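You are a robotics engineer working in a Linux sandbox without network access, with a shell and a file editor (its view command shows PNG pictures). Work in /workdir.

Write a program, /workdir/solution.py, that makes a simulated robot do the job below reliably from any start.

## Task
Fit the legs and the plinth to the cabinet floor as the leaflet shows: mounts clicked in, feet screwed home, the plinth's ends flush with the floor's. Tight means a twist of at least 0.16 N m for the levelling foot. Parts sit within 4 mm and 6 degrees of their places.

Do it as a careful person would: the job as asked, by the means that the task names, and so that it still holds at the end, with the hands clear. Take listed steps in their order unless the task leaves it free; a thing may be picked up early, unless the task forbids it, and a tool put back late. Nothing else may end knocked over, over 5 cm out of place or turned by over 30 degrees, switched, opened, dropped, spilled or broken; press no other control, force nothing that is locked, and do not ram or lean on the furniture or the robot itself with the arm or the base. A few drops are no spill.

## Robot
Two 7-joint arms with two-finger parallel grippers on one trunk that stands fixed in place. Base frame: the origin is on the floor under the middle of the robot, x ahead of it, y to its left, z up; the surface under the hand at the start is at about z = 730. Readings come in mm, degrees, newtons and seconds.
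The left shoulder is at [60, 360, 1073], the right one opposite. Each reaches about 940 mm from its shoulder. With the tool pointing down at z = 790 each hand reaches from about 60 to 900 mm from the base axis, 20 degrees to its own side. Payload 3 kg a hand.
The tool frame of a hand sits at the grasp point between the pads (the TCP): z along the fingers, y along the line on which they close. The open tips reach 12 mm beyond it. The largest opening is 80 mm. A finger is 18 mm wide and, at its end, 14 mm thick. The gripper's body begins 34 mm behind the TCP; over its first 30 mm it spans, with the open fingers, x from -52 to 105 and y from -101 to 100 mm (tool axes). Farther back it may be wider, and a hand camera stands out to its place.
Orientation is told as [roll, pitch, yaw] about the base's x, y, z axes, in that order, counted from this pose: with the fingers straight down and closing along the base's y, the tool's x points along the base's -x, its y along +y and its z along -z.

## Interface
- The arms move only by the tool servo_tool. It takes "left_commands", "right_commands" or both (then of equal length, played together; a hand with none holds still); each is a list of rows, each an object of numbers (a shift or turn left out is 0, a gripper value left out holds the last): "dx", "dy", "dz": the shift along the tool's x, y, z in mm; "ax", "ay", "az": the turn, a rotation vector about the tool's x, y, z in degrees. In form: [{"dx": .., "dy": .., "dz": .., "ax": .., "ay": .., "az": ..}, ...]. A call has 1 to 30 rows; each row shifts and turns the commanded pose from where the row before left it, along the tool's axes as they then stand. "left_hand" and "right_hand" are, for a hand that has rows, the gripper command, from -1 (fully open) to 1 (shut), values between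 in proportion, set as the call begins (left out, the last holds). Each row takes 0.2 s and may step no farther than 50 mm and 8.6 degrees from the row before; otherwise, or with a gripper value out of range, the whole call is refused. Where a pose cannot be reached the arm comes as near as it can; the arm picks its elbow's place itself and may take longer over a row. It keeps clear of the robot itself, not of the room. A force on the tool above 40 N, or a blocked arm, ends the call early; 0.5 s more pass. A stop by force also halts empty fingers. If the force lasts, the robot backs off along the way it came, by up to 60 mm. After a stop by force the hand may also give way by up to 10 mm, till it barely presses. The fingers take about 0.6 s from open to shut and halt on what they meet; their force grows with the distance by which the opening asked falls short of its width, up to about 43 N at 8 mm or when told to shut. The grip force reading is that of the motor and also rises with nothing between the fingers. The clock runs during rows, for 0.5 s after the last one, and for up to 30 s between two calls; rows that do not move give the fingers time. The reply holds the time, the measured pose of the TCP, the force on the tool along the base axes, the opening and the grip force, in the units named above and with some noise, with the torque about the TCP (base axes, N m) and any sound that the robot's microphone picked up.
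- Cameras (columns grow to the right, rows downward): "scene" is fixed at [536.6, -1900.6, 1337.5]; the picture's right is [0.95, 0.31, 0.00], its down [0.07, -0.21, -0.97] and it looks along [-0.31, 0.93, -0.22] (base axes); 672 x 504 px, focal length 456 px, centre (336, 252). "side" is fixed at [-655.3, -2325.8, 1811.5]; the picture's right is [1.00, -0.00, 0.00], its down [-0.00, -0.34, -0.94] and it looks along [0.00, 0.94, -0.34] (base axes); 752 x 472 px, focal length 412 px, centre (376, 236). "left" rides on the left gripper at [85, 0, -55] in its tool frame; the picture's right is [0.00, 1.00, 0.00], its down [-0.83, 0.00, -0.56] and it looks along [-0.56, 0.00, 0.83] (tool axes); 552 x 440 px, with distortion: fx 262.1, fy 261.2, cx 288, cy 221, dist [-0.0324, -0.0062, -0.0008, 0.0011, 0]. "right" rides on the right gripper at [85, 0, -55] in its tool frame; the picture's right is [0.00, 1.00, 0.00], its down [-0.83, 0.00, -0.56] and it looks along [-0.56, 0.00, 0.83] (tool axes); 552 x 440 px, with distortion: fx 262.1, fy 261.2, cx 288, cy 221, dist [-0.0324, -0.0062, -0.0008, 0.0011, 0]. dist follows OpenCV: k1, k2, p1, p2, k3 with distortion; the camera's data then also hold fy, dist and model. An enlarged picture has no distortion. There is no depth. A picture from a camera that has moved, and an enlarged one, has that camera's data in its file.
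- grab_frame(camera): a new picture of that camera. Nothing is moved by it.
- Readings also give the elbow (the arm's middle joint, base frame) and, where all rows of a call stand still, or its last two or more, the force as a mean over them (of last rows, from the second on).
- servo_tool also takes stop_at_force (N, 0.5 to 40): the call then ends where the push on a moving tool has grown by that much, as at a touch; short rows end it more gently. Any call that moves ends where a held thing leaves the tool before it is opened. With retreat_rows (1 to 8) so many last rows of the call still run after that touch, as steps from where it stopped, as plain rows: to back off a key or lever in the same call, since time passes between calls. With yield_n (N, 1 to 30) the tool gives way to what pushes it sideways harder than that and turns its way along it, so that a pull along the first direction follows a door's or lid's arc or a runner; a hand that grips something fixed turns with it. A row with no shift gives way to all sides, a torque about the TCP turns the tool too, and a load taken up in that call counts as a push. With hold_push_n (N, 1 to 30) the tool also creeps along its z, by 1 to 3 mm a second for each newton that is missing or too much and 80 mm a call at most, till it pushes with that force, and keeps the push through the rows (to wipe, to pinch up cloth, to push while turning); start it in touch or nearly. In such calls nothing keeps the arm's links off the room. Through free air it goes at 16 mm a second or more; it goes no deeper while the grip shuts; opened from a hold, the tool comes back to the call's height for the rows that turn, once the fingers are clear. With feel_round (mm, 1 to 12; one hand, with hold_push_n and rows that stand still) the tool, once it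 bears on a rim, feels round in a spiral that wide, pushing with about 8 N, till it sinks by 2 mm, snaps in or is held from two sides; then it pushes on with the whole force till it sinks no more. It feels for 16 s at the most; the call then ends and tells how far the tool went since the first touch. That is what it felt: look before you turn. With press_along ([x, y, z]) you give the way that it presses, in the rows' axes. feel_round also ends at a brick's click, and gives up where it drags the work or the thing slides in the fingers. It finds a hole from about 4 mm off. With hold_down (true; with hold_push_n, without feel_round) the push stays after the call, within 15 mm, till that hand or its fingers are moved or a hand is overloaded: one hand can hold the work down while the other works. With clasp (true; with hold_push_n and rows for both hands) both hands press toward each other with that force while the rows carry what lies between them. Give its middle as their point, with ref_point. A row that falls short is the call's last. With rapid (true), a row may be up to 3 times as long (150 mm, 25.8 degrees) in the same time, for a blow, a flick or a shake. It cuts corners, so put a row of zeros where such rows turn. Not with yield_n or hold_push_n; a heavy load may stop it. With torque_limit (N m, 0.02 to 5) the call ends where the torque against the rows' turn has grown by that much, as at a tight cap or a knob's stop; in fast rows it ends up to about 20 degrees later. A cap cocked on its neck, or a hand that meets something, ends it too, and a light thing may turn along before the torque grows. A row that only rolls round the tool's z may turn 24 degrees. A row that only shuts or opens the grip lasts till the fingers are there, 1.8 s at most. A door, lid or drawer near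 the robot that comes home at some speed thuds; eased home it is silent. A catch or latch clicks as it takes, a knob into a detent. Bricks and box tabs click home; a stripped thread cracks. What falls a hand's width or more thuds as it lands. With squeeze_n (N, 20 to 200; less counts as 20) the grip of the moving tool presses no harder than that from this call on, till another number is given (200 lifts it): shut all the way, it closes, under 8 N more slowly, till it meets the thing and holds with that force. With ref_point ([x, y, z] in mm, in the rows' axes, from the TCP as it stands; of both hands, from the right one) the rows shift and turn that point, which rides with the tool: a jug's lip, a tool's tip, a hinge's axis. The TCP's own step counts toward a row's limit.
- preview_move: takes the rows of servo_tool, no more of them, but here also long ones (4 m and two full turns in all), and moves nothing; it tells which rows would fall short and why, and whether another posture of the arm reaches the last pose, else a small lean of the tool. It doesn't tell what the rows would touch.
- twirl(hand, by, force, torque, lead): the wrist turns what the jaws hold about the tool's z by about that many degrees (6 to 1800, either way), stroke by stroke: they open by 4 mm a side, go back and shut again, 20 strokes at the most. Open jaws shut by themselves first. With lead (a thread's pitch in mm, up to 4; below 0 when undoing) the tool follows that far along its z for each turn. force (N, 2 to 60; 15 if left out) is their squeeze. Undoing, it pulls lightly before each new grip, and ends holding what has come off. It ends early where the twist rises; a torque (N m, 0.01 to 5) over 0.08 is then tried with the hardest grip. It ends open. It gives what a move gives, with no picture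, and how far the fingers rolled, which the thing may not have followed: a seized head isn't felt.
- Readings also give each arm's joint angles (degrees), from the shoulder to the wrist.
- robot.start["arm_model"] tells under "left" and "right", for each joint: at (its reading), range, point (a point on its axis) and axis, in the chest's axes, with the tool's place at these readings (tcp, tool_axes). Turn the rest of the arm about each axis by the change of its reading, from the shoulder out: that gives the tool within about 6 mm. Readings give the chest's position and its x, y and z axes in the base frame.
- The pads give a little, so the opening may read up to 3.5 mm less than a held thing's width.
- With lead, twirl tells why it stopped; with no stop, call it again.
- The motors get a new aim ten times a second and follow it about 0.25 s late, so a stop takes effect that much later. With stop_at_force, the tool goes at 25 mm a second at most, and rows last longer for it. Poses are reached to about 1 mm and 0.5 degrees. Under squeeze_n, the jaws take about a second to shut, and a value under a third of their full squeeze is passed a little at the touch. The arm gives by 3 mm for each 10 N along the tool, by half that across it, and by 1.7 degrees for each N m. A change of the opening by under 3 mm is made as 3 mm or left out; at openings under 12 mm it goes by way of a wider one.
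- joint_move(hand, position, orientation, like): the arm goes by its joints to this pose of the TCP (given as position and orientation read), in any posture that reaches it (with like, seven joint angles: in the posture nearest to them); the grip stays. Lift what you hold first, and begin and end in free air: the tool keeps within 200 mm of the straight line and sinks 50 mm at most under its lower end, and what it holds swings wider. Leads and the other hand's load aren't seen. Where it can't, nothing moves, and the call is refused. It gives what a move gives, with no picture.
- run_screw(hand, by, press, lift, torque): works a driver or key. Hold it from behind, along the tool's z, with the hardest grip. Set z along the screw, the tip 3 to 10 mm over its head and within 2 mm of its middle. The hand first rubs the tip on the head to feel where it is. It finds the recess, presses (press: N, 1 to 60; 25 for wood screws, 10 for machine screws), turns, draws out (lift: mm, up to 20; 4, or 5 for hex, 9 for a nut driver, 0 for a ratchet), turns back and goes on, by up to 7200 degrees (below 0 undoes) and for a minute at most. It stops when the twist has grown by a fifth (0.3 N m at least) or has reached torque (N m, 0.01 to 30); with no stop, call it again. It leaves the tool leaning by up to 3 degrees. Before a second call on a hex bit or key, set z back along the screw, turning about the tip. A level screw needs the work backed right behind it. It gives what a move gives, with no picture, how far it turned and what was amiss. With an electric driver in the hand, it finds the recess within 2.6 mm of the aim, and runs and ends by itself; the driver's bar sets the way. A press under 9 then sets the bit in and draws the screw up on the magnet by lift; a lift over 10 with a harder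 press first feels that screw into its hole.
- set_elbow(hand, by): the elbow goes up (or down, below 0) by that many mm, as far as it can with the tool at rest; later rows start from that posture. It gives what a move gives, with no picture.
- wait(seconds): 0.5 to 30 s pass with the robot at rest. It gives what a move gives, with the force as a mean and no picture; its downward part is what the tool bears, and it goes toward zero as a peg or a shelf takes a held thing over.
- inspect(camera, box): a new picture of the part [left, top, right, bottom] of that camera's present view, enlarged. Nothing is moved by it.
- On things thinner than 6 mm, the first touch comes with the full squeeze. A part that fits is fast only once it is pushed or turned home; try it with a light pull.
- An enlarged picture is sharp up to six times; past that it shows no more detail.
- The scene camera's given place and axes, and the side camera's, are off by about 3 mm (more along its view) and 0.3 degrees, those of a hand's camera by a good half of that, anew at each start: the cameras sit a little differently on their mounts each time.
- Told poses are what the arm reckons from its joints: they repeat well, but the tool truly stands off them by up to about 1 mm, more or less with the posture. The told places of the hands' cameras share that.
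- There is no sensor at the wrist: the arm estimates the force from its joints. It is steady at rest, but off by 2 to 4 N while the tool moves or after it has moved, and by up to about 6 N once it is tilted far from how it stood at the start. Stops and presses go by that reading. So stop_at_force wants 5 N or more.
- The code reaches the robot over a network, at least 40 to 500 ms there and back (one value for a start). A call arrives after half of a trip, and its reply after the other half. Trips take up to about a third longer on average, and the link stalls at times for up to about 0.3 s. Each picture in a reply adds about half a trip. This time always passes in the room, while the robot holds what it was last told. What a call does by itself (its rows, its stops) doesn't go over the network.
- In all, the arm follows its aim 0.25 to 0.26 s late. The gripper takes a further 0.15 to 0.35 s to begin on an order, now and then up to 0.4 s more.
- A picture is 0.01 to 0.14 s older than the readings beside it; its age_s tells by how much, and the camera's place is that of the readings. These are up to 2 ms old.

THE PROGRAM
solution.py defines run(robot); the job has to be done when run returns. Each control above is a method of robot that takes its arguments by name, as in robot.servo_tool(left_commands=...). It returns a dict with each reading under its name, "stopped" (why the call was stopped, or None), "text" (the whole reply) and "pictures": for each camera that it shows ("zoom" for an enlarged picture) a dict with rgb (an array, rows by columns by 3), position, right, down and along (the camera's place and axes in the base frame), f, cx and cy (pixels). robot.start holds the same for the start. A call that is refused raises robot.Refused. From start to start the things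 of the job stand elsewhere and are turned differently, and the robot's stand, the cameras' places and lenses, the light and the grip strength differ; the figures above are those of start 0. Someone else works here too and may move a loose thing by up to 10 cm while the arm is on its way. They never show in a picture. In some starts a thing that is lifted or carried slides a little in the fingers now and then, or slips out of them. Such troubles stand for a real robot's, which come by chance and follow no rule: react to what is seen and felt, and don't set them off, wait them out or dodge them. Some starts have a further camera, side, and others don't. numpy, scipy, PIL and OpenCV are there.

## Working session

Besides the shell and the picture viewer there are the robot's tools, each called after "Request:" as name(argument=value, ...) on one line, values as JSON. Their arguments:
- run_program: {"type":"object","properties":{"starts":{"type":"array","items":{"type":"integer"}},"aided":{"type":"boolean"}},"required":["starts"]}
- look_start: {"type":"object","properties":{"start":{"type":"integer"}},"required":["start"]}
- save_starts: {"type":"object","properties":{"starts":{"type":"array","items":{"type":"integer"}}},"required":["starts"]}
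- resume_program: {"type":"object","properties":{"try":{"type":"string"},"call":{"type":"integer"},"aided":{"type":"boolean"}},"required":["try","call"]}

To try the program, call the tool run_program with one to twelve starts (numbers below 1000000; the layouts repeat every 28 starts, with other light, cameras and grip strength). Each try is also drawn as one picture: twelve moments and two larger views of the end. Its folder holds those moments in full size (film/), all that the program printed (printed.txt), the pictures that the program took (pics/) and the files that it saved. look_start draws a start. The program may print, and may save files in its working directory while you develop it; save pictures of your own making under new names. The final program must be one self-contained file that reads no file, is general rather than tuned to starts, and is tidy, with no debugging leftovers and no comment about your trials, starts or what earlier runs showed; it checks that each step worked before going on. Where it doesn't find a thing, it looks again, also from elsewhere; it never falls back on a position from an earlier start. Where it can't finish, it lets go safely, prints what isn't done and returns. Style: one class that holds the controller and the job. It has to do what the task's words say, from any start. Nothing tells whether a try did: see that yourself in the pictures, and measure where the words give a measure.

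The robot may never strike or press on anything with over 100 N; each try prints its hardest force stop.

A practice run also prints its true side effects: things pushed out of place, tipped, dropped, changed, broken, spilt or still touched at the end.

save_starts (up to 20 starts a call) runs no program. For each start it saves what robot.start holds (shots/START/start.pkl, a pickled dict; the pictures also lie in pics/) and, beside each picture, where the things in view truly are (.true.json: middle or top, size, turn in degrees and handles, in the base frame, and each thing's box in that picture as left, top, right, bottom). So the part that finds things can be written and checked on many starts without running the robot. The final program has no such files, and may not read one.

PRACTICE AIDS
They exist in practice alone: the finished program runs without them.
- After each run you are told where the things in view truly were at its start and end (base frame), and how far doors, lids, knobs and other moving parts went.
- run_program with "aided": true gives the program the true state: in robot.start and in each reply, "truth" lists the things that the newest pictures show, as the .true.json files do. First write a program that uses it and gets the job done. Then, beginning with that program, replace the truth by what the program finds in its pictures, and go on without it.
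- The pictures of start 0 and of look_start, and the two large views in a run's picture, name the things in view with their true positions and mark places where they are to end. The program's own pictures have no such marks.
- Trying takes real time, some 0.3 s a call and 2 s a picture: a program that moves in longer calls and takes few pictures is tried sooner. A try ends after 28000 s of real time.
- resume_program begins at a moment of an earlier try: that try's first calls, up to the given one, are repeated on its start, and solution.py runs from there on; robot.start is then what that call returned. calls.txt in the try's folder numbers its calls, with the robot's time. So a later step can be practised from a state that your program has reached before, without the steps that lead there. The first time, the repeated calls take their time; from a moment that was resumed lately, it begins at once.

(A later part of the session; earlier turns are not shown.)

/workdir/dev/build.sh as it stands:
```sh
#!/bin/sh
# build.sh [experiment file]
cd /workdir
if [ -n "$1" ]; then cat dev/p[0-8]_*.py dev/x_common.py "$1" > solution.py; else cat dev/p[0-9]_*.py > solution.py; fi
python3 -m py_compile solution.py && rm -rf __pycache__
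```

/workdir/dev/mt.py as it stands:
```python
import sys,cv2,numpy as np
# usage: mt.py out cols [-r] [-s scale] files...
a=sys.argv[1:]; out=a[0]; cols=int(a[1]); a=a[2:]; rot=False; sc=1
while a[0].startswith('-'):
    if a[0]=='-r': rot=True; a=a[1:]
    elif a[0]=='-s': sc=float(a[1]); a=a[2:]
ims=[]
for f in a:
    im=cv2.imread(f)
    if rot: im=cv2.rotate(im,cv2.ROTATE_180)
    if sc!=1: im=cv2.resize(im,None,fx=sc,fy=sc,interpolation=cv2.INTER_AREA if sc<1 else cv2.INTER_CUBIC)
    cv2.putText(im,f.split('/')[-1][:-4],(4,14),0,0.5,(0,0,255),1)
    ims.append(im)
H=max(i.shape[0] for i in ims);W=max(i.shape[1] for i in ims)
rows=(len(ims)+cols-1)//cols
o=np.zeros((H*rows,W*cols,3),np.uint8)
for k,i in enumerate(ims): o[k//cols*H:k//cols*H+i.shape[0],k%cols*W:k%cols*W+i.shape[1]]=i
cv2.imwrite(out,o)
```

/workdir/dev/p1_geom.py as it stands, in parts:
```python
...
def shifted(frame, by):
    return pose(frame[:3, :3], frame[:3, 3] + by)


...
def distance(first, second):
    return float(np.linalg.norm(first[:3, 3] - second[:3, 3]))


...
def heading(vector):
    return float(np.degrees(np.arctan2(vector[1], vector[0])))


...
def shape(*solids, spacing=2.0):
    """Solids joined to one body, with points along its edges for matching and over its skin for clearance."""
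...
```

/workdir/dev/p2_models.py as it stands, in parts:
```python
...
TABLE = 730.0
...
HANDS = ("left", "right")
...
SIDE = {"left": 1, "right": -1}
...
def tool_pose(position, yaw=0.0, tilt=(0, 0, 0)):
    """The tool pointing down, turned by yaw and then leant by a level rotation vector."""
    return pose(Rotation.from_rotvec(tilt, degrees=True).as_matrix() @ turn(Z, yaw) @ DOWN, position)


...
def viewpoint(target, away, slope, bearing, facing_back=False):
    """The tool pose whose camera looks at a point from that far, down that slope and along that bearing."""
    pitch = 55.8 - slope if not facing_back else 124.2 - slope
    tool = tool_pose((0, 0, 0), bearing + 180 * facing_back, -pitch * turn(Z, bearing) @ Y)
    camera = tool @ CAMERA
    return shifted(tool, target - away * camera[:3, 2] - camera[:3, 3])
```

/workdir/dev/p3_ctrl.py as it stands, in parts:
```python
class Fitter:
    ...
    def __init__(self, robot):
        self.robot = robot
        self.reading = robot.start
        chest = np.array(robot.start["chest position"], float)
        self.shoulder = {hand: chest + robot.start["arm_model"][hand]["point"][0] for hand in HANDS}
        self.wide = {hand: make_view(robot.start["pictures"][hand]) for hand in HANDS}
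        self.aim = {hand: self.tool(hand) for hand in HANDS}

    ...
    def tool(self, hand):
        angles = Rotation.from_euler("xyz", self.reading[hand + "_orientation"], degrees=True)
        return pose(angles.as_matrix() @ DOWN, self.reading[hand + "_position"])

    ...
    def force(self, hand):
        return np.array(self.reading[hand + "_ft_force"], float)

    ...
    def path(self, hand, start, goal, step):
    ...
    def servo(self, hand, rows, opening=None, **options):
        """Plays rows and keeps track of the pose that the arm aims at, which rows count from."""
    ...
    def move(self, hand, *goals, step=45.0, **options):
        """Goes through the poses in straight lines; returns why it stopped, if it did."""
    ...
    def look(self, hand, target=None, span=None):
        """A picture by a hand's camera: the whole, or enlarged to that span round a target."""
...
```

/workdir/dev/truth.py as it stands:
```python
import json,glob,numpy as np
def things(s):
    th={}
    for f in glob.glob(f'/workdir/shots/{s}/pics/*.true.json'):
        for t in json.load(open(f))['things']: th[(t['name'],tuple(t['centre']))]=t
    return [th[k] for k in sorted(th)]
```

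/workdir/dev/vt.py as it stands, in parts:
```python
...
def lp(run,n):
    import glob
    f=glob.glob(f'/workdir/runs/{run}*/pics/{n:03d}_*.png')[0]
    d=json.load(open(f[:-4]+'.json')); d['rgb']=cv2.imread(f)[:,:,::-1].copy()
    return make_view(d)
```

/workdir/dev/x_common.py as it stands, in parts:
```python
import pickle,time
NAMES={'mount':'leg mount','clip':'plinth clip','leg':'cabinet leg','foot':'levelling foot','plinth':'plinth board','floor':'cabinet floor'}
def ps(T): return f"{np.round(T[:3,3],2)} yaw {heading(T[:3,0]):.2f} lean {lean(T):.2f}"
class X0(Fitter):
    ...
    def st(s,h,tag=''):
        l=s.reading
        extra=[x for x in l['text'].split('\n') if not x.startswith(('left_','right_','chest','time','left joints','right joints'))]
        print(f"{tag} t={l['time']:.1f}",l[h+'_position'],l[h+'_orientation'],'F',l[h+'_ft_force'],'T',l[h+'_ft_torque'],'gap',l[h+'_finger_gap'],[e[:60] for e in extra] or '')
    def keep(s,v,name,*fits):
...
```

View /tmp/a.png

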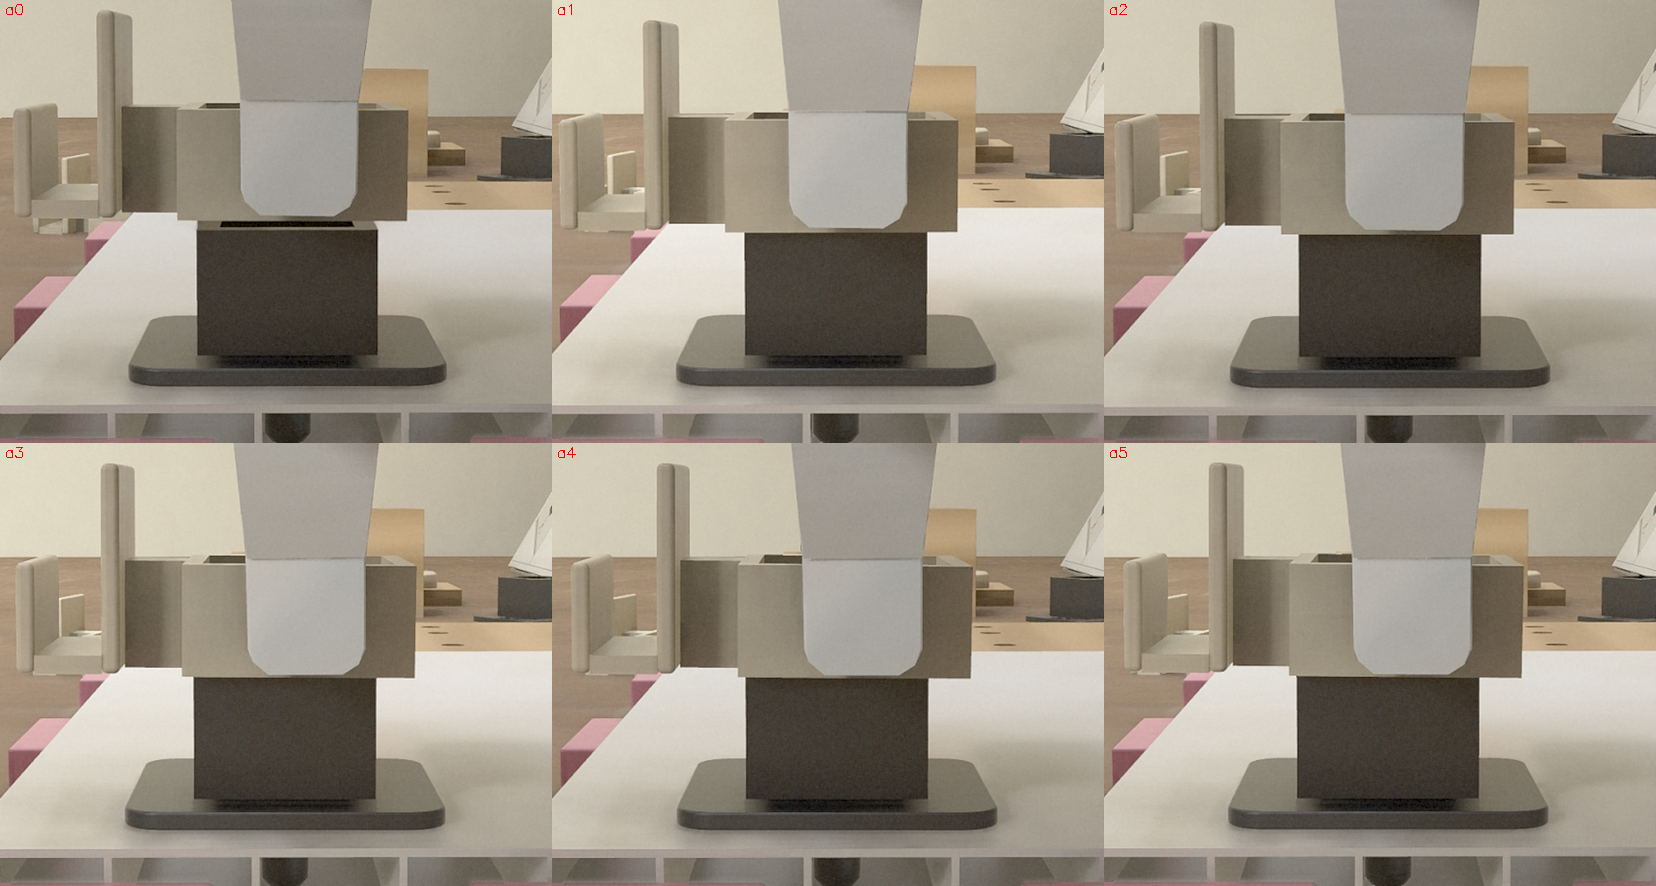

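```bash
cd /workdir && cat runs/009_start0/printed.txt | cut -c1-260; ls runs/012_start0/pics; cat runs/012_start0/pics/*003*.json; cat > /tmp/t.py <<'EOF'
import sys; sys.path.insert(0,'/workdir/dev')
from vt import *
import glob
fs=sorted(glob.glob('/workdir/runs/012_start0/pics/*.png')); print(fs)
v=lp('012',int(fs[2].split('/')[-1][:3]))
print(v.pose,v.focal,v.centre)
g=cv2.GaussianBlur(v.rgb.astype(np.float32),(0,0),.7)[::-1,::-1]
for row in (130,160,205,250,300,340,373):
    p=np.log(g[row-3:row+4].mean(0)+14); d=np.linalg.norm(p[2:]-p[:-2],axis=1)
    pk=[i for i in range(1,len(d)-1) if d[i]>d[i-1] and d[i]>=d[i+1] and d[i]>0.12]
    out=[]
    for i in pk:
        x=i+1+0.5*(d[i+1]-d[i-1])/(2*d[i]-d[i-1]-d[i+1]); out.append(round(float(x),1))
    print(row,out)
EOF
python3 /tmp/t.py
```

```text
dict_keys(['stopped', 'text', 'time', 'left_position', 'left_orientation', 'left_ft_force', 'left_ft_torque', 'left_finger_gap', 'left_grasp_force', 'left_joint angles', 'left_elbow', 'right_position', 'right_orientation', 'right_ft_force', 'right_ft_torque', 
touch (0, 0) t=105.3 [548.0, 37.5, 794.4] [0.2, 0.0, 0.4] F [-0.6, -0.3, 0.3] T [-0.05, 0.05, 0.0] gap 36.6 ["stopped in row 7 (left hand): the force on the tool changed by as much as was asked; the commanded pose now lies on the row's line, as far along as th
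feel t=110.3 [546.9, 38.0, 794.6] [0.2, 0.0, 0.6] F [-0.2, 0.2, -0.8] T [-0.09, 0.06, -0.05] gap 36.6 ['the left tool went since the first touch: [-0.9, 0.8, 0.0]', 'stopped in row 5 (left hand): it sank and bears again, or is held from two sides; the commande
stopped in row 5 (left hand): it sank and bears again, or is held from two sides; the commanded pose is now the measured one
push t=112.5 [547.6, 37.4, 794.4] [0.1, 0.1, 0.7] F [-5.9, 3.0, 15.9] T [-0.12, 0.13, -0.03] gap 36.6 
out t=113.3 [547.8, 37.4, 794.4] [0.1, 0.1, 0.7] F [-3.2, 1.4, 7.6] T [-0.13, 0.0, -0.18] gap 36.6 
touch (1.2, 0) t=117.3 [549.2, 37.6, 794.6] [0.4, 0.3, 0.6] F [-0.9, 0.3, -1.0] T [-0.02, -0.22, 0.01] gap 36.6 ["stopped in row 7 (left hand): the force on the tool changed by as much as was asked; the commanded pose now lies on the row's line, as far along a
feel t=128.5 [550.1, 38.1, 794.4] [0.1, 0.1, -0.4] F [-0.6, 0.9, -2.1] T [-0.16, 0.08, -0.23] gap 36.6 ['the left tool went since the first touch: [1.0, 1.2, 0.0]', 'stopped in row 5 (left hand): it sank and bears again, or is held from two sides; the commande
stopped in row 5 (left hand): it sank and bears again, or is held from two sides; the commanded pose is now the measured one
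push t=130.7 [550.6, 37.7, 794.4] [0.1, 0.2, -0.4] F [-4.6, 2.1, 13.3] T [-0.06, 0.22, -0.25] gap 36.6 
out t=131.5 [550.7, 37.8, 794.1] [0.1, 0.2, -0.4] F [-2.9, 2.4, 7.4] T [0.0, 0.15, -0.22] gap 36.6 
touch (-1, 1) t=134.9 [548.5, 39.0, 800.7] [0.4, 0.2, 0.7] F [2.6, 1.0, -4.0] T [0.01, -0.21, -0.08] gap 36.6 ["stopped in row 4 (left hand): the force on the tool changed by as much as was asked; the commanded pose now lies on the row's line, as far along as 
feel t=152.7 [549.3, 37.4, 794.3] [0.5, 1.5, 1.1] F [4.7, 3.6, 7.1] T [-0.01, -0.33, -0.22] gap 36.6 ['the left tool went since the first touch: [-0.6, -0.9, 0.0]', 'heard: pop']
None
push t=154.9 [549.0, 37.3, 793.8] [0.4, 1.7, 1.1] F [2.8, 2.7, 14.3] T [0.09, -0.12, -0.13] gap 36.6 
out t=155.7 [548.7, 37.4, 794.3] [0.3, 1.6, 0.7] F [6.8, 3.4, 7.1] T [0.01, -0.14, -0.09] gap 36.6 
touch (0, -1.5) t=159.2 [546.3, 35.3, 797.4] [0.3, 1.0, 0.2] F [0.0, 1.0, -1.2] T [0.1, 0.04, -0.04] gap 36.6 ["stopped in row 5 (left hand): the force on the tool changed by as much as was asked; the commanded pose now lies on the row's line, as far along as 
feel t=171.0 [551.3, 38.1, 794.2] [0.5, 3.6, -0.5] F [-2.0, 0.8, 0.0] T [-0.33, -0.1, -0.2] gap 36.6 ['the left tool went since the first touch: [5.2, 2.8, -3.2]', 'stopped in row 5 (left hand): it sank and bears again, or is held from two sides; the commanded
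stopped in row 5 (left hand): it sank and bears again, or is held from two sides; the commanded pose is now the measured one
push t=173.2 [551.6, 37.5, 794.1] [0.4, 3.6, -0.5] F [-5.3, 1.7, 13.4] T [-0.28, 0.04, -0.12] gap 36.6 
out t=174.0 [551.6, 37.5, 794.2] [0.5, 3.6, -0.5] F [-3.5, 0.9, 7.2] T [-0.03, -0.19, -0.17] gap 36.6 
touch (2, 2) t=177.3 [549.0, 38.9, 796.6] [0.1, 0.5, 0.2] F [-2.9, -1.8, -2.7] T [-0.2, 0.34, -0.24] gap 36.6 ["stopped in row 5 (left hand): the force on the tool changed by as much as was asked; the commanded pose now lies on the row's line, as far along as 
feel t=184.2 [548.4, 38.5, 795.4] [0.3, -0.7, -0.1] F [-1.5, 0.3, 0.2] T [-0.12, -0.09, 0.0] gap 36.6 ['the left tool went since the first touch: [-1.2, -0.2, 1.1]', 'stopped in row 5 (left hand): it sank and bears again, or is held from two sides; the command
stopped in row 5 (left hand): it sank and bears again, or is held from two sides; the commanded pose is now the measured one
push t=186.4 [548.4, 38.3, 794.5] [0.2, -0.4, -0.1] F [-3.0, 0.7, 15.5] T [0.12, 0.54, 0.14] gap 36.6 
out t=187.2 [549.1, 38.3, 793.8] [0.2, -0.3, 0.0] F [2.3, 0.0, 8.7] T [-0.14, 0.36, -0.04] gap 36.6 ['heard: snap']
085_left.json
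085_left.png
086_right.json
086_right.png
090_zoom.json
090_zoom.png
094_zoom.json
094_zoom.png
096_zoom.json
096_zoom.png
098_zoom.json
098_zoom.png
101_zoom.json
101_zoom.png
106_zoom.json
106_zoom.png
['/workdir/runs/012_start0/pics/085_left.png', '/workdir/runs/012_start0/pics/086_right.png', '/workdir/runs/012_start0/pics/090_zoom.png', '/workdir/runs/012_start0/pics/094_zoom.png', '/workdir/runs/012_start0/pics/096_zoom.png', '/workdir/runs/012_start0/pics/098_zoom.png', '/workdir/runs/012_start0/pics/101_zoom.png', '/workdir/runs/012_start0/pics/106_zoom.png']
[[-9.99990693e-01  2.82310848e-03  3.26235970e-03  5.43900000e+02]
 [ 3.53504572e-03  1.02696184e-01  9.94706488e-01 -2.32100000e+02]
 [ 2.47313242e-03  9.94708763e-01 -1.02705208e-01  8.08700000e+02]
 [ 0.00000000e+00  0.00000000e+00  0.00000000e+00  1.00000000e+00]] [1561.1 1561.1] [275.7 220.8]
130 [11.9, 28.0, 31.2, 57.2, 96.7, 101.6, 112.6, 115.1, 121.1, 158.9, 176.0, 239.8, 357.9, 407.8, 427.2, 438.2, 513.6, 519.9, 527.8, 531.0]
160 [13.2, 28.3, 31.5, 57.8, 61.2, 66.5, 90.1, 96.9, 112.6, 115.4, 121.4, 159.9, 176.1, 240.0, 357.1, 407.1, 427.1, 464.8, 500.7]
205 [13.8, 28.3, 31.3, 97.0, 99.7, 112.9, 116.1, 121.8, 155.5, 159.4, 164.1, 176.2, 248.6, 350.5, 406.6, 445.0, 465.6]
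250 [84.2, 97.4, 196.6, 376.9]
300 [18.8, 22.5, 53.8, 196.9, 377.0]
340 [13.7, 16.4, 140.2, 197.0, 370.2, 377.1, 433.3]
373 [128.5, 135.9, 146.4, 428.0, 445.9]cat: 'runs/012_start0/pics/*003*.json': No such file or directory
```

```bash
cd /workdir && cat > dev/e3.py <<'EOF'
def run(robot):
    robot.start.setdefault('arm_model',{h:{'point':[[60,360*SIDE[h],0]]} for h in HANDS})
    for h in HANDS: robot.start['pictures'][h]=robot.grab_frame(camera=h)['pictures'][h]
    s=X0(robot); h='left'
    G=tool_pose([547.0,37.75,772.7],heading(-s.tool(h)[:3,0])-0.3,(-.15,-.25,0))
    tg=np.array([545,37,781.])
    V=viewpoint(tg,270,6,90)
    s.move('right',shifted(V,[0,-100,150]),shifted(V,[0,-30,50]),opening=80)
    s.move('right',V,step=10,stop_at_force=10)
    def shot(n):
        v=s.look('right',tg,60); s.keep(v,n)
    s.move(h,shifted(G,[0,0,34])); s.move(h,shifted(G,[0,0,24]),step=3); s.st(h,'above')
    shot('a0')
    v=s.look(h,[546,37,770],80); s.keep(v,'b0')
    for i in range(14):
        s.servo(h,[dict(dz=1),{},{}]); s.st(h,'down')
        if i in (3,6,9): shot(f'a{i//3}')
        if s.force(h)[2]>25: break
    shot('a4')
    for i in range(3):
        s.servo(h,[{}]*10,hold_push_n=25); s.st(h,'  push')
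    shot('a5')
EOF
sh dev/build.sh dev/e3.py
```

```text
(no output)
```

Request:
resume_program(try="008_start0", call=68, aided=true)

```text
start 0: the program ran to its end; ended at 135 s after 30 calls; force stops 0; side effects: lg clip2 is still touched; picture: runs/013_start0/film.png
truly, at the start (base frame, mm): cabinet leg middle [787.0, -51.0, 769.0], turned -41.0 degrees; cabinet leg middle [831.0, 137.0, 769.0], turned 18.0 degrees; cabinet leg middle [634.0, -33.0, 769.0], turned 106.0 degrees; cabinet leg middle [891.0, -49.0, 769.0], turned -10.0 degrees; plinth clip middle [471.0, 469.0, 747.0], turned -102.0 degrees; plinth clip middle [392.0, 269.0, 747.0], turned 45.0 degrees; plinth board middle [727.0, 181.0, 778.0], turned -90.0 degrees; leg mount middle [576.0, 581.0, 747.0], turned -27.0 degrees; levelling foot middle [876.0, -164.0, 744.0], turned 160.0 degrees; leg mount middle [403.0, 183.0, 747.0], turned 175.0 degrees; levelling foot middle [357.0, -242.0, 744.0], turned 48.0 degrees; leg mount middle [399.0, 384.0, 747.0], turned -74.0 degrees; levelling foot middle [528.0, -266.0, 744.0], turned -128.0 degrees; leg mount middle [688.0, 608.0, 747.0], turned 121.0 degrees; levelling foot middle [419.0, -105.0, 744.0], turned 150.0 degrees; leg board middle [611.0, -125.0, 740.0], turned -90.0 degrees
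truly, at the end (base frame, mm): cabinet leg middle [787.0, -51.0, 769.0], turned -41.0 degrees; cabinet leg middle [831.0, 137.0, 769.0], turned 18.0 degrees; cabinet leg middle [634.0, -33.0, 769.0], turned 106.0 degrees; cabinet leg middle [891.0, -49.0, 769.0], turned -10.0 degrees; plinth clip middle [471.0, 469.0, 747.0], turned -102.0 degrees; plinth clip middle [533.0, 37.0, 776.0], turned -90.0 degrees; plinth board middle [727.0, 181.0, 778.0], turned -90.0 degrees; leg mount middle [576.0, 581.0, 747.0], turned -27.0 degrees; levelling foot middle [876.0, -164.0, 744.0], turned 160.0 degrees; leg mount middle [546.0, 38.0, 763.0], turned 90.0 degrees; levelling foot middle [357.0, -242.0, 744.0], turned 48.0 degrees; leg mount middle [546.0, 261.0, 763.0], turned -90.0 degrees; levelling foot middle [528.0, -266.0, 744.0], turned -128.0 degrees; leg mount middle [688.0, 608.0, 747.0], turned 121.0 degrees; levelling foot middle [419.0, -105.0, 744.0], turned 150.0 degrees; leg board middle [611.0, -125.0, 740.0], turned -90.0 degrees
above t=108.9 [546.6, 37.6, 797.4] [-0.1, -0.4, -0.1] F [-0.5, 0.6, -0.8] T [-0.16, -0.06, -0.08] gap 36.6 
down t=110.4 [546.5, 37.7, 796.5] [-0.1, -0.4, -0.1] F [-0.5, 0.8, 0.0] T [-0.26, -0.13, -0.15] gap 36.6 
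down t=111.6 [546.7, 37.6, 795.3] [-0.1, -0.4, -0.1] F [0.0, -0.2, -0.1] T [-0.05, 0.1, -0.03] gap 36.6 
down t=112.8 [546.4, 37.7, 794.5] [-0.1, -0.4, -0.1] F [-0.4, -0.3, 0.8] T [-0.04, 0.05, -0.07] gap 36.6 
down t=114.0 [546.4, 37.6, 794.5] [-0.2, -0.4, -0.1] F [-0.7, 0.0, 2.7] T [-0.02, 0.06, -0.07] gap 36.6 
down t=115.4 [546.4, 37.5, 794.5] [-0.2, -0.4, -0.1] F [-1.4, 0.4, 5.4] T [0.0, 0.09, -0.07] gap 36.6 
down t=116.6 [546.5, 37.4, 794.5] [-0.2, -0.3, -0.1] F [-2.3, 0.9, 7.6] T [-0.01, 0.1, -0.07] gap 36.6 
down t=117.8 [546.5, 37.4, 794.4] [-0.2, -0.4, -0.1] F [-3.2, 1.4, 10.3] T [-0.01, 0.11, -0.07] gap 36.6 
down t=119.2 [546.5, 37.2, 794.4] [-0.2, -0.4, -0.1] F [-4.0, 1.6, 12.4] T [0.04, 0.13, -0.07] gap 36.6 
down t=120.4 [546.5, 37.3, 794.4] [-0.2, -0.4, -0.1] F [-4.9, 2.3, 14.7] T [0.0, 0.13, -0.05] gap 36.6 
down t=121.6 [546.6, 37.3, 794.0] [-0.2, -0.4, 0.0] F [-5.1, 2.1, 15.9] T [-0.04, 0.08, -0.03] gap 36.6 
down t=123.0 [547.0, 37.2, 793.1] [-0.2, -0.4, 0.0] F [-5.7, 1.9, 15.2] T [-0.04, 0.01, -0.03] gap 36.6 
down t=124.2 [547.4, 37.2, 791.5] [-0.3, -0.4, 0.0] F [-5.6, 2.3, 14.8] T [0.03, 0.02, -0.01] gap 36.6 
down t=125.4 [547.4, 37.2, 791.5] [-0.3, -0.4, 0.0] F [-5.7, 2.3, 14.9] T [0.03, 0.03, -0.02] gap 36.6 
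down t=126.6 [547.5, 37.1, 791.0] [-0.2, -0.3, 0.1] F [-6.8, 3.1, 16.6] T [-0.06, 0.17, 0.02] gap 36.6 
  push t=129.4 [547.6, 37.1, 773.6] [-0.2, -0.3, 0.2] F [-8.9, 3.1, 17.1] T [-0.08, -0.3, -0.02] gap 36.6 
  push t=132.0 [547.7, 37.0, 773.4] [0.0, -0.1, 0.1] F [-10.4, 2.4, 26.4] T [0.08, -0.14, -0.03] gap 36.6 
  push t=134.6 [547.7, 37.0, 773.4] [0.0, -0.2, 0.1] F [-10.5, 2.1, 26.0] T [0.11, -0.16, 0.01] gap 36.6
```

```bash
cd /workdir && python3 dev/mt.py /tmp/a.png 4 -r -s 0.8 runs/013_start0/a[0-5].png runs/013_start0/b0.png
```

```text
(no output)
```

View /tmp/a.png

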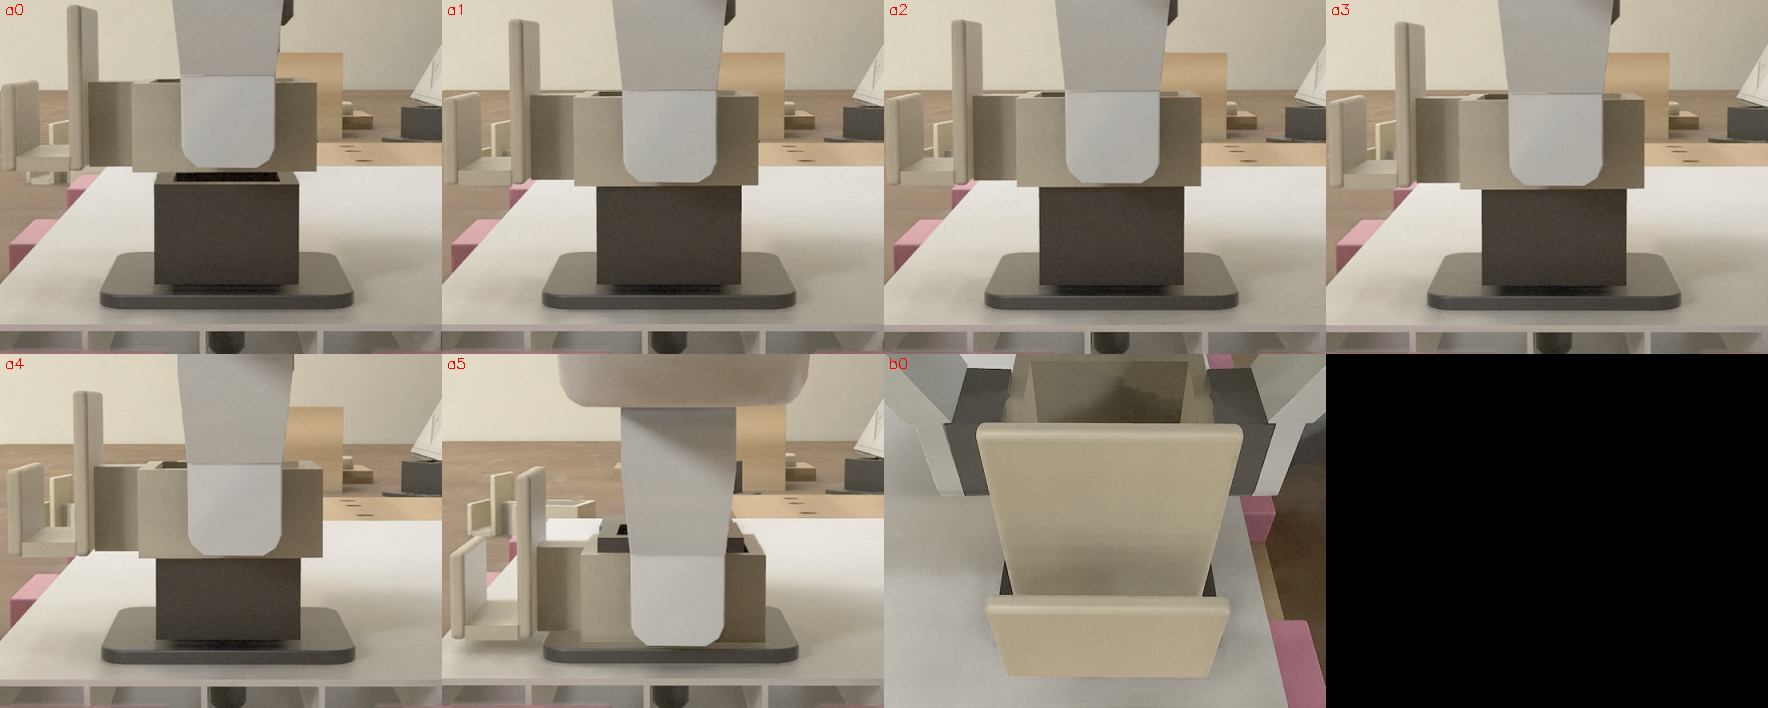

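```bash
cd /workdir
cat > /tmp/t.py <<'EOF'
import sys; sys.path.insert(0,'/workdir/dev')
from truth import *
import collections
names=collections.Counter()
for s in range(28):
    th=things(s); fl=[t for t in th if t['name']=='cabinet floor']
    out=[]
    for t in th:
        names[t['name']]+=1
        if t['name'] not in ('leg mount','plinth clip','cabinet leg','levelling foot'):
            out.append(f"{t['name'].replace(' ','')[:9]} {int(t['centre'][0])},{int(t['centre'][1])},{int(t['centre'][2])} y{int(t['yaw'])}")
    print(s,' | '.join(out))
print(names)
print([t for t in things(5) if 'board' in t['name']])
import pickle
st=pickle.load(open('shots/5/start.pkl','rb')); print({k:v for k,v in st.items() if k not in('pictures','text','truth')})
for s in range(28):
    st=pickle.load(open(f'shots/{s}/start.pkl','rb')); print(s,st['left_position'],st['right_position'],st['chest position'],list(st['pictures']),st['pictures']['left']['rgb'].shape[:2],round(st['pictures']['left']['f']))
EOF
python3 /tmp/t.py
```

```text
0 legboard 611,-125,740 y-90 | plinthboa 727,181,778 y-90
1 mountboar 780,183,739 y-91 | plinthboa 817,-113,778 y-89
2 legboard 611,-225,740 y-90 | plinthboa 721,63,778 y-93
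3 legboard 661,-325,740 y-90 | plinthboa 776,-63,778 y-91
4 cabinetfl 586,-100,747 y-90 | plinthboa 717,-71,778 y-92
5 cabinetfl 586,250,747 y-90 | plinthboa 719,274,778 y-88
6 legboard 661,-325,740 y-90 | plinthboa 775,-76,778 y-94
7 legboard 611,-325,740 y-90 | mountboar 661,235,739 y-90 | plinthboa 727,-58,778 y-96
8 legboard 661,-175,740 y-90 | mountboar 721,372,739 y-84 | plinthboa 762,111,778 y-90
9 cabinetfl 586,-50,747 y-90 | legboard 611,-325,740 y-90 | plinthboa 736,-21,778 y-84
10 mountboar 664,316,739 y-99 | plinthboa 716,35,778 y-90
11 legboard 611,-275,740 y-90 | plinthboa 714,23,778 y-90
12 mountboar 661,235,739 y-90 | plinthboa 726,-74,778 y-89
13 legboard 611,-325,740 y-90 | plinthboa 726,-83,778 y-85
14 legboard 661,-325,740 y-90 | plinthboa 785,-49,778 y-93
15 mountboar 661,335,739 y-90 | plinthboa 767,58,778 y-101
16 cabinetfl 586,150,747 y-90 | plinthboa 726,180,778 y-83
17 mountboar 668,321,739 y-91 | plinthboa 746,57,778 y-90
18 legboard 661,-225,740 y-90 | plinthboa 782,65,778 y-96
19 mountboar 726,226,739 y-83 | plinthboa 838,-35,778 y-81
20 cabinetfl 586,-50,747 y-90 | plinthboa 718,-56,778 y-89
21 cabinetfl 586,0,747 y-90 | plinthboa 723,-7,778 y-92
22 mountboar 711,235,739 y-90 | plinthboa 772,-65,778 y-92
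23 legboard 611,-275,740 y-90 | plinthboa 762,22,778 y-92
24 legboard 611,-225,740 y-90 | plinthboa 736,33,778 y-98
25 mountboar 661,135,739 y-90 | plinthboa 741,-159,778 y-87
26 legboard 611,-225,740 y-90 | plinthboa 736,48,778 y-92
27 mountboar 701,210,739 y-93 | plinthboa 786,-45,778 y-92
Counter({'cabinet leg': 112, 'levelling foot': 112, 'leg mount': 110, 'plinth clip': 55, 'plinth board': 28, 'leg board': 14, 'mount board': 11, 'cabinet floor': 6})
[{'name': 'plinth board', 'centre': [719.0, 274.0, 778.0], 'size': [300.0, 10.0, 85.0], 'yaw': -88.0, 'tilt': 0, 'foot_top_z': [736.0, 821.0], 'box': [169, 230, 386, 278]}]
{'stopped': None, 'time': 0.0, 'left_position': [541.6, 288.8, 1025.6], 'left_orientation': [0.0, 0.0, 0.0], 'left_ft_force': [0.0, 0.0, 0.0], 'left_ft_torque': [0.0, 0.0, 0.0], 'left_finger_gap': 80.0, 'left_grasp_force': 0.0, 'left_joint angles': [5.0, -7.2, 3.4, 134.1, 0.5, 53.1, 8.0], 'left_elbow': [101.0, 351.9, 1397.0], 'right_position': [657.5, -137.6, 1041.2], 'right_orientation': [0.0, 0.0, 0.0], 'right_ft_force': [0.0, 0.0, 0.0], 'right_ft_torque': [0.0, 0.0, 0.0], 'right_finger_gap': 80.0, 'right_grasp_force': 0.0, 'right_joint angles': [15.9, 16.9, 5.1, 100.5, -1.7, 62.6, 21.5], 'right_elbow': [222.1, -306.1, 1351.0], 'chest position': [0.1, -0.0, 1072.9], 'chest axes': [[1.0, -0.0002, 0.0], [0.0002, 1.0, 0.0], [0.0, 0.0, 1.0]], 'arm_model': {'left': {'at': [4.97, -7.25, 3.37, 134.08, 0.55, 53.15, 7.96], 'range': [[-164.0, 164.0], [-99.0, 99.0], [-164.0, 164.0], [6.0, 174.0], [-164.0, 164.0], [-33.0, 179.0], [-209.0, 119.0]], 'point': [[60.0, 360.0, 0.0], [60.0, 360.0, 0.0], [20.3, 363.5, 313.5], [101.2, 351.5, 323.9], [454.5, 301.2, 159.7], [454.5, 301.2, 159.7], [541.6, 288.9, 52.7]], 'axis': [[0.0, 0.0, -1.0], [0.0866, 0.9962, 0.0], [0.1257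, -0.0109, -0.992], [0.1445, 0.9895, 0.0074], [-0.7926, 0.1113, 0.5996], [0.1389, 0.9903, -0.0002], [-0.0002, 0.0002, 1.0]], 'slides': [False, False, False, False, False, False, False], 'tcp': [541.7, 288.9, -47.3], 'tool_axes': [[-1.0, 0.0003, -0.0002], [0.0003, 1.0, -0.0002], [0.0002, -0.0002, -1.0]]}, 'right': {'at': [15.89, 16.91, 5.06, 100.5, -1.66, 62.65, 21.51], 'range': [[-164.0, 164.0], [-99.0, 99.0], [-164.0, 164.0], [6.0, 174.0], [-164.0, 164.0], [-33.0, 179.0], [-209.0, 119.0]], 'point': [[60.0, -360.0, 0.0], [60.0, -360.0, 0.0], [148.4, -334.8, 302.3], [222.0, -306.3, 278.4], [575.5, -169.7, 175.3], [575.5, -169.7, 175.3], [657.4, -137.5, 68.3]], 'axis': [[0.0, 0.0, 1.0], [-0.2738, 0.9618, 0.0], [0.2797, 0.0796, 0.9568], [-0.3538, 0.935, 0.0256], [0.8266, 0.3254, -0.4593], [-0.3663, 0.9305, -0.0001], [0.0002, 0.0, -1.0]], 'slides': [False, False, False, False, False, False, False], 'tcp': [657.5, -137.5, -31.7], 'tool_axes': [[-1.0, 0.0004, -0.0002], [0.0004, 1.0, 0.0], [0.0002, 0.0, -1.0]]}}}
0 [611.9, 286.6, 1078.4] [625.4, -284.9, 1027.2] [-0.1, 0.2, 1073.1] ['scene', 'right', 'left', 'side'] (440, 552) 262
1 [658.8, 141.1, 1019.0] [452.1, -312.1, 987.1] [-0.0, -0.1, 1073.0] ['scene', 'right', 'left', 'side'] (440, 552) 262
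2 [523.9, 227.0, 1063.0] [492.3, -272.8, 1044.1] [0.1, -0.1, 1073.0] ['scene', 'right', 'left', 'side'] (440, 552) 262
3 [480.0, 70.2, 1018.6] [491.1, -287.7, 1021.6] [-0.2, -0.1, 1073.0] ['scene', 'right', 'left', 'side'] (440, 552) 262
4 [554.7, 13.5, 1021.4] [412.5, -330.1, 987.7] [-0.0, -0.1, 1073.0] ['scene', 'right', 'left', 'side'] (440, 552) 262
5 [541.6, 288.8, 1025.6] [657.5, -137.6, 1041.2] [0.1, -0.0, 1072.9] ['scene', 'right', 'left', 'side'] (440, 552) 262
6 [407.2, 53.4, 1079.8] [441.4, -352.7, 1074.9] [-0.0, -0.0, 1073.1] ['scene', 'right', 'left', 'side'] (440, 552) 262
7 [620.7, 170.2, 986.3] [611.2, -323.2, 1035.0] [0.1, 0.0, 1072.9] ['scene', 'right', 'left', 'side'] (440, 552) 262
8 [635.9, 289.6, 1038.7] [533.1, -232.5, 987.0] [-0.1, 0.1, 1072.9] ['scene', 'right', 'left', 'side'] (440, 552) 262
9 [542.9, 86.9, 1014.4] [519.4, -354.0, 1035.9] [0.0, -0.2, 1073.1] ['scene', 'right', 'left', 'side'] (440, 552) 262
10 [567.2, 239.4, 1060.6] [548.9, -345.0, 1062.2] [0.2, 0.1, 1073.0] ['scene', 'right', 'left', 'side'] (440, 552) 262
11 [577.6, 155.3, 993.9] [578.1, -326.3, 1017.2] [-0.0, 0.1, 1072.9] ['scene', 'right', 'left', 'side'] (440, 552) 262
12 [618.3, 205.6, 1006.4] [473.6, -273.9, 1031.1] [-0.0, 0.1, 1072.9] ['scene', 'right', 'left', 'side'] (440, 552) 262
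13 [649.1, 109.3, 1009.7] [552.6, -313.4, 1022.3] [0.1, 0.0, 1072.8] ['scene', 'right', 'left', 'side'] (440, 552) 262
14 [408.5, 38.8, 1051.5] [511.9, -445.9, 1023.5] [0.1, -0.1, 1072.9] ['scene', 'right', 'left', 'side'] (440, 552) 262
15 [600.3, 284.5, 1002.2] [499.7, -161.1, 1082.3] [-0.1, 0.0, 1073.1] ['scene', 'right', 'left', 'side'] (440, 552) 262
16 [533.8, 199.5, 1028.6] [509.3, -231.3, 1059.7] [-0.2, 0.0, 1073.0] ['scene', 'right', 'left', 'side'] (440, 552) 262
17 [584.5, 282.7, 1038.8] [482.3, -226.5, 1052.8] [-0.1, 0.0, 1073.0] ['scene', 'right', 'left', 'side'] (440, 552) 262
18 [658.8, 218.7, 986.0] [626.8, -249.9, 995.4] [0.2, 0.1, 1072.9] ['scene', 'right', 'left', 'side'] (440, 552) 262
19 [590.1, 131.7, 994.5] [482.5, -432.5, 1044.2] [-0.0, -0.0, 1073.0] ['scene', 'right', 'left', 'side'] (440, 552) 262
20 [513.6, 68.6, 983.0] [436.8, -371.2, 984.2] [-0.0, -0.2, 1072.9] ['scene', 'right', 'left', 'side'] (440, 552) 262
21 [593.9, 143.4, 992.4] [452.3, -362.0, 1068.4] [-0.1, 0.0, 1073.3] ['scene', 'right', 'left', 'side'] (440, 552) 262
22 [644.0, 182.4, 998.3] [527.7, -388.1, 1005.4] [0.1, 0.1, 1073.0] ['scene', 'right', 'left', 'side'] (440, 552) 262
23 [621.8, 144.9, 1061.8] [567.1, -282.6, 1002.6] [0.0, -0.1, 1073.1] ['scene', 'right', 'left', 'side'] (440, 552) 262
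24 [599.0, 143.4, 1065.5] [629.7, -286.1, 1029.8] [-0.0, -0.1, 1072.9] ['scene', 'right', 'left', 'side'] (440, 552) 262
25 [617.2, 187.7, 1030.7] [426.7, -309.9, 1062.5] [-0.1, 0.1, 1072.9] ['scene', 'right', 'left', 'side'] (440, 552) 262
26 [486.1, 212.6, 1055.7] [518.1, -293.2, 1079.8] [-0.1, 0.0, 1073.1] ['scene', 'right', 'left', 'side'] (440, 552) 262
27 [511.5, 211.8, 978.6] [556.9, -302.0, 1040.6] [-0.1, 0.2, 1073.2] ['scene', 'right', 'left', 'side'] (440, 552) 262
```

```bash
cd /workdir && cat > dev/e4.py <<'EOF'
def run(robot):
    s=X0(robot)
    def park(h):
        s.move(h,tool_pose([330,560*SIDE[h],1120],20*SIDE[h]))
    for h in HANDS: s.move(h,shifted(s.tool(h),[0,0,1120-s.tool(h)[2,3]]))
    park('right')
    for h in HANDS:
        for x,y,slope,back in ((480,450,70,0),(480,150,70,0),(725,150,100,1),(725,450,100,1)):
            V=viewpoint(np.array([x,y*SIDE[h],TABLE]),450,slope,0,back)
            r=s.move(h,V)
            if r or distance(V,s.tool(h))>2: s.st(h,'short')
            s.look(h)
        park(h)
    print('t',s.reading['time'])
EOF
sh dev/build.sh dev/e4.py
```

```text
(no output)
```

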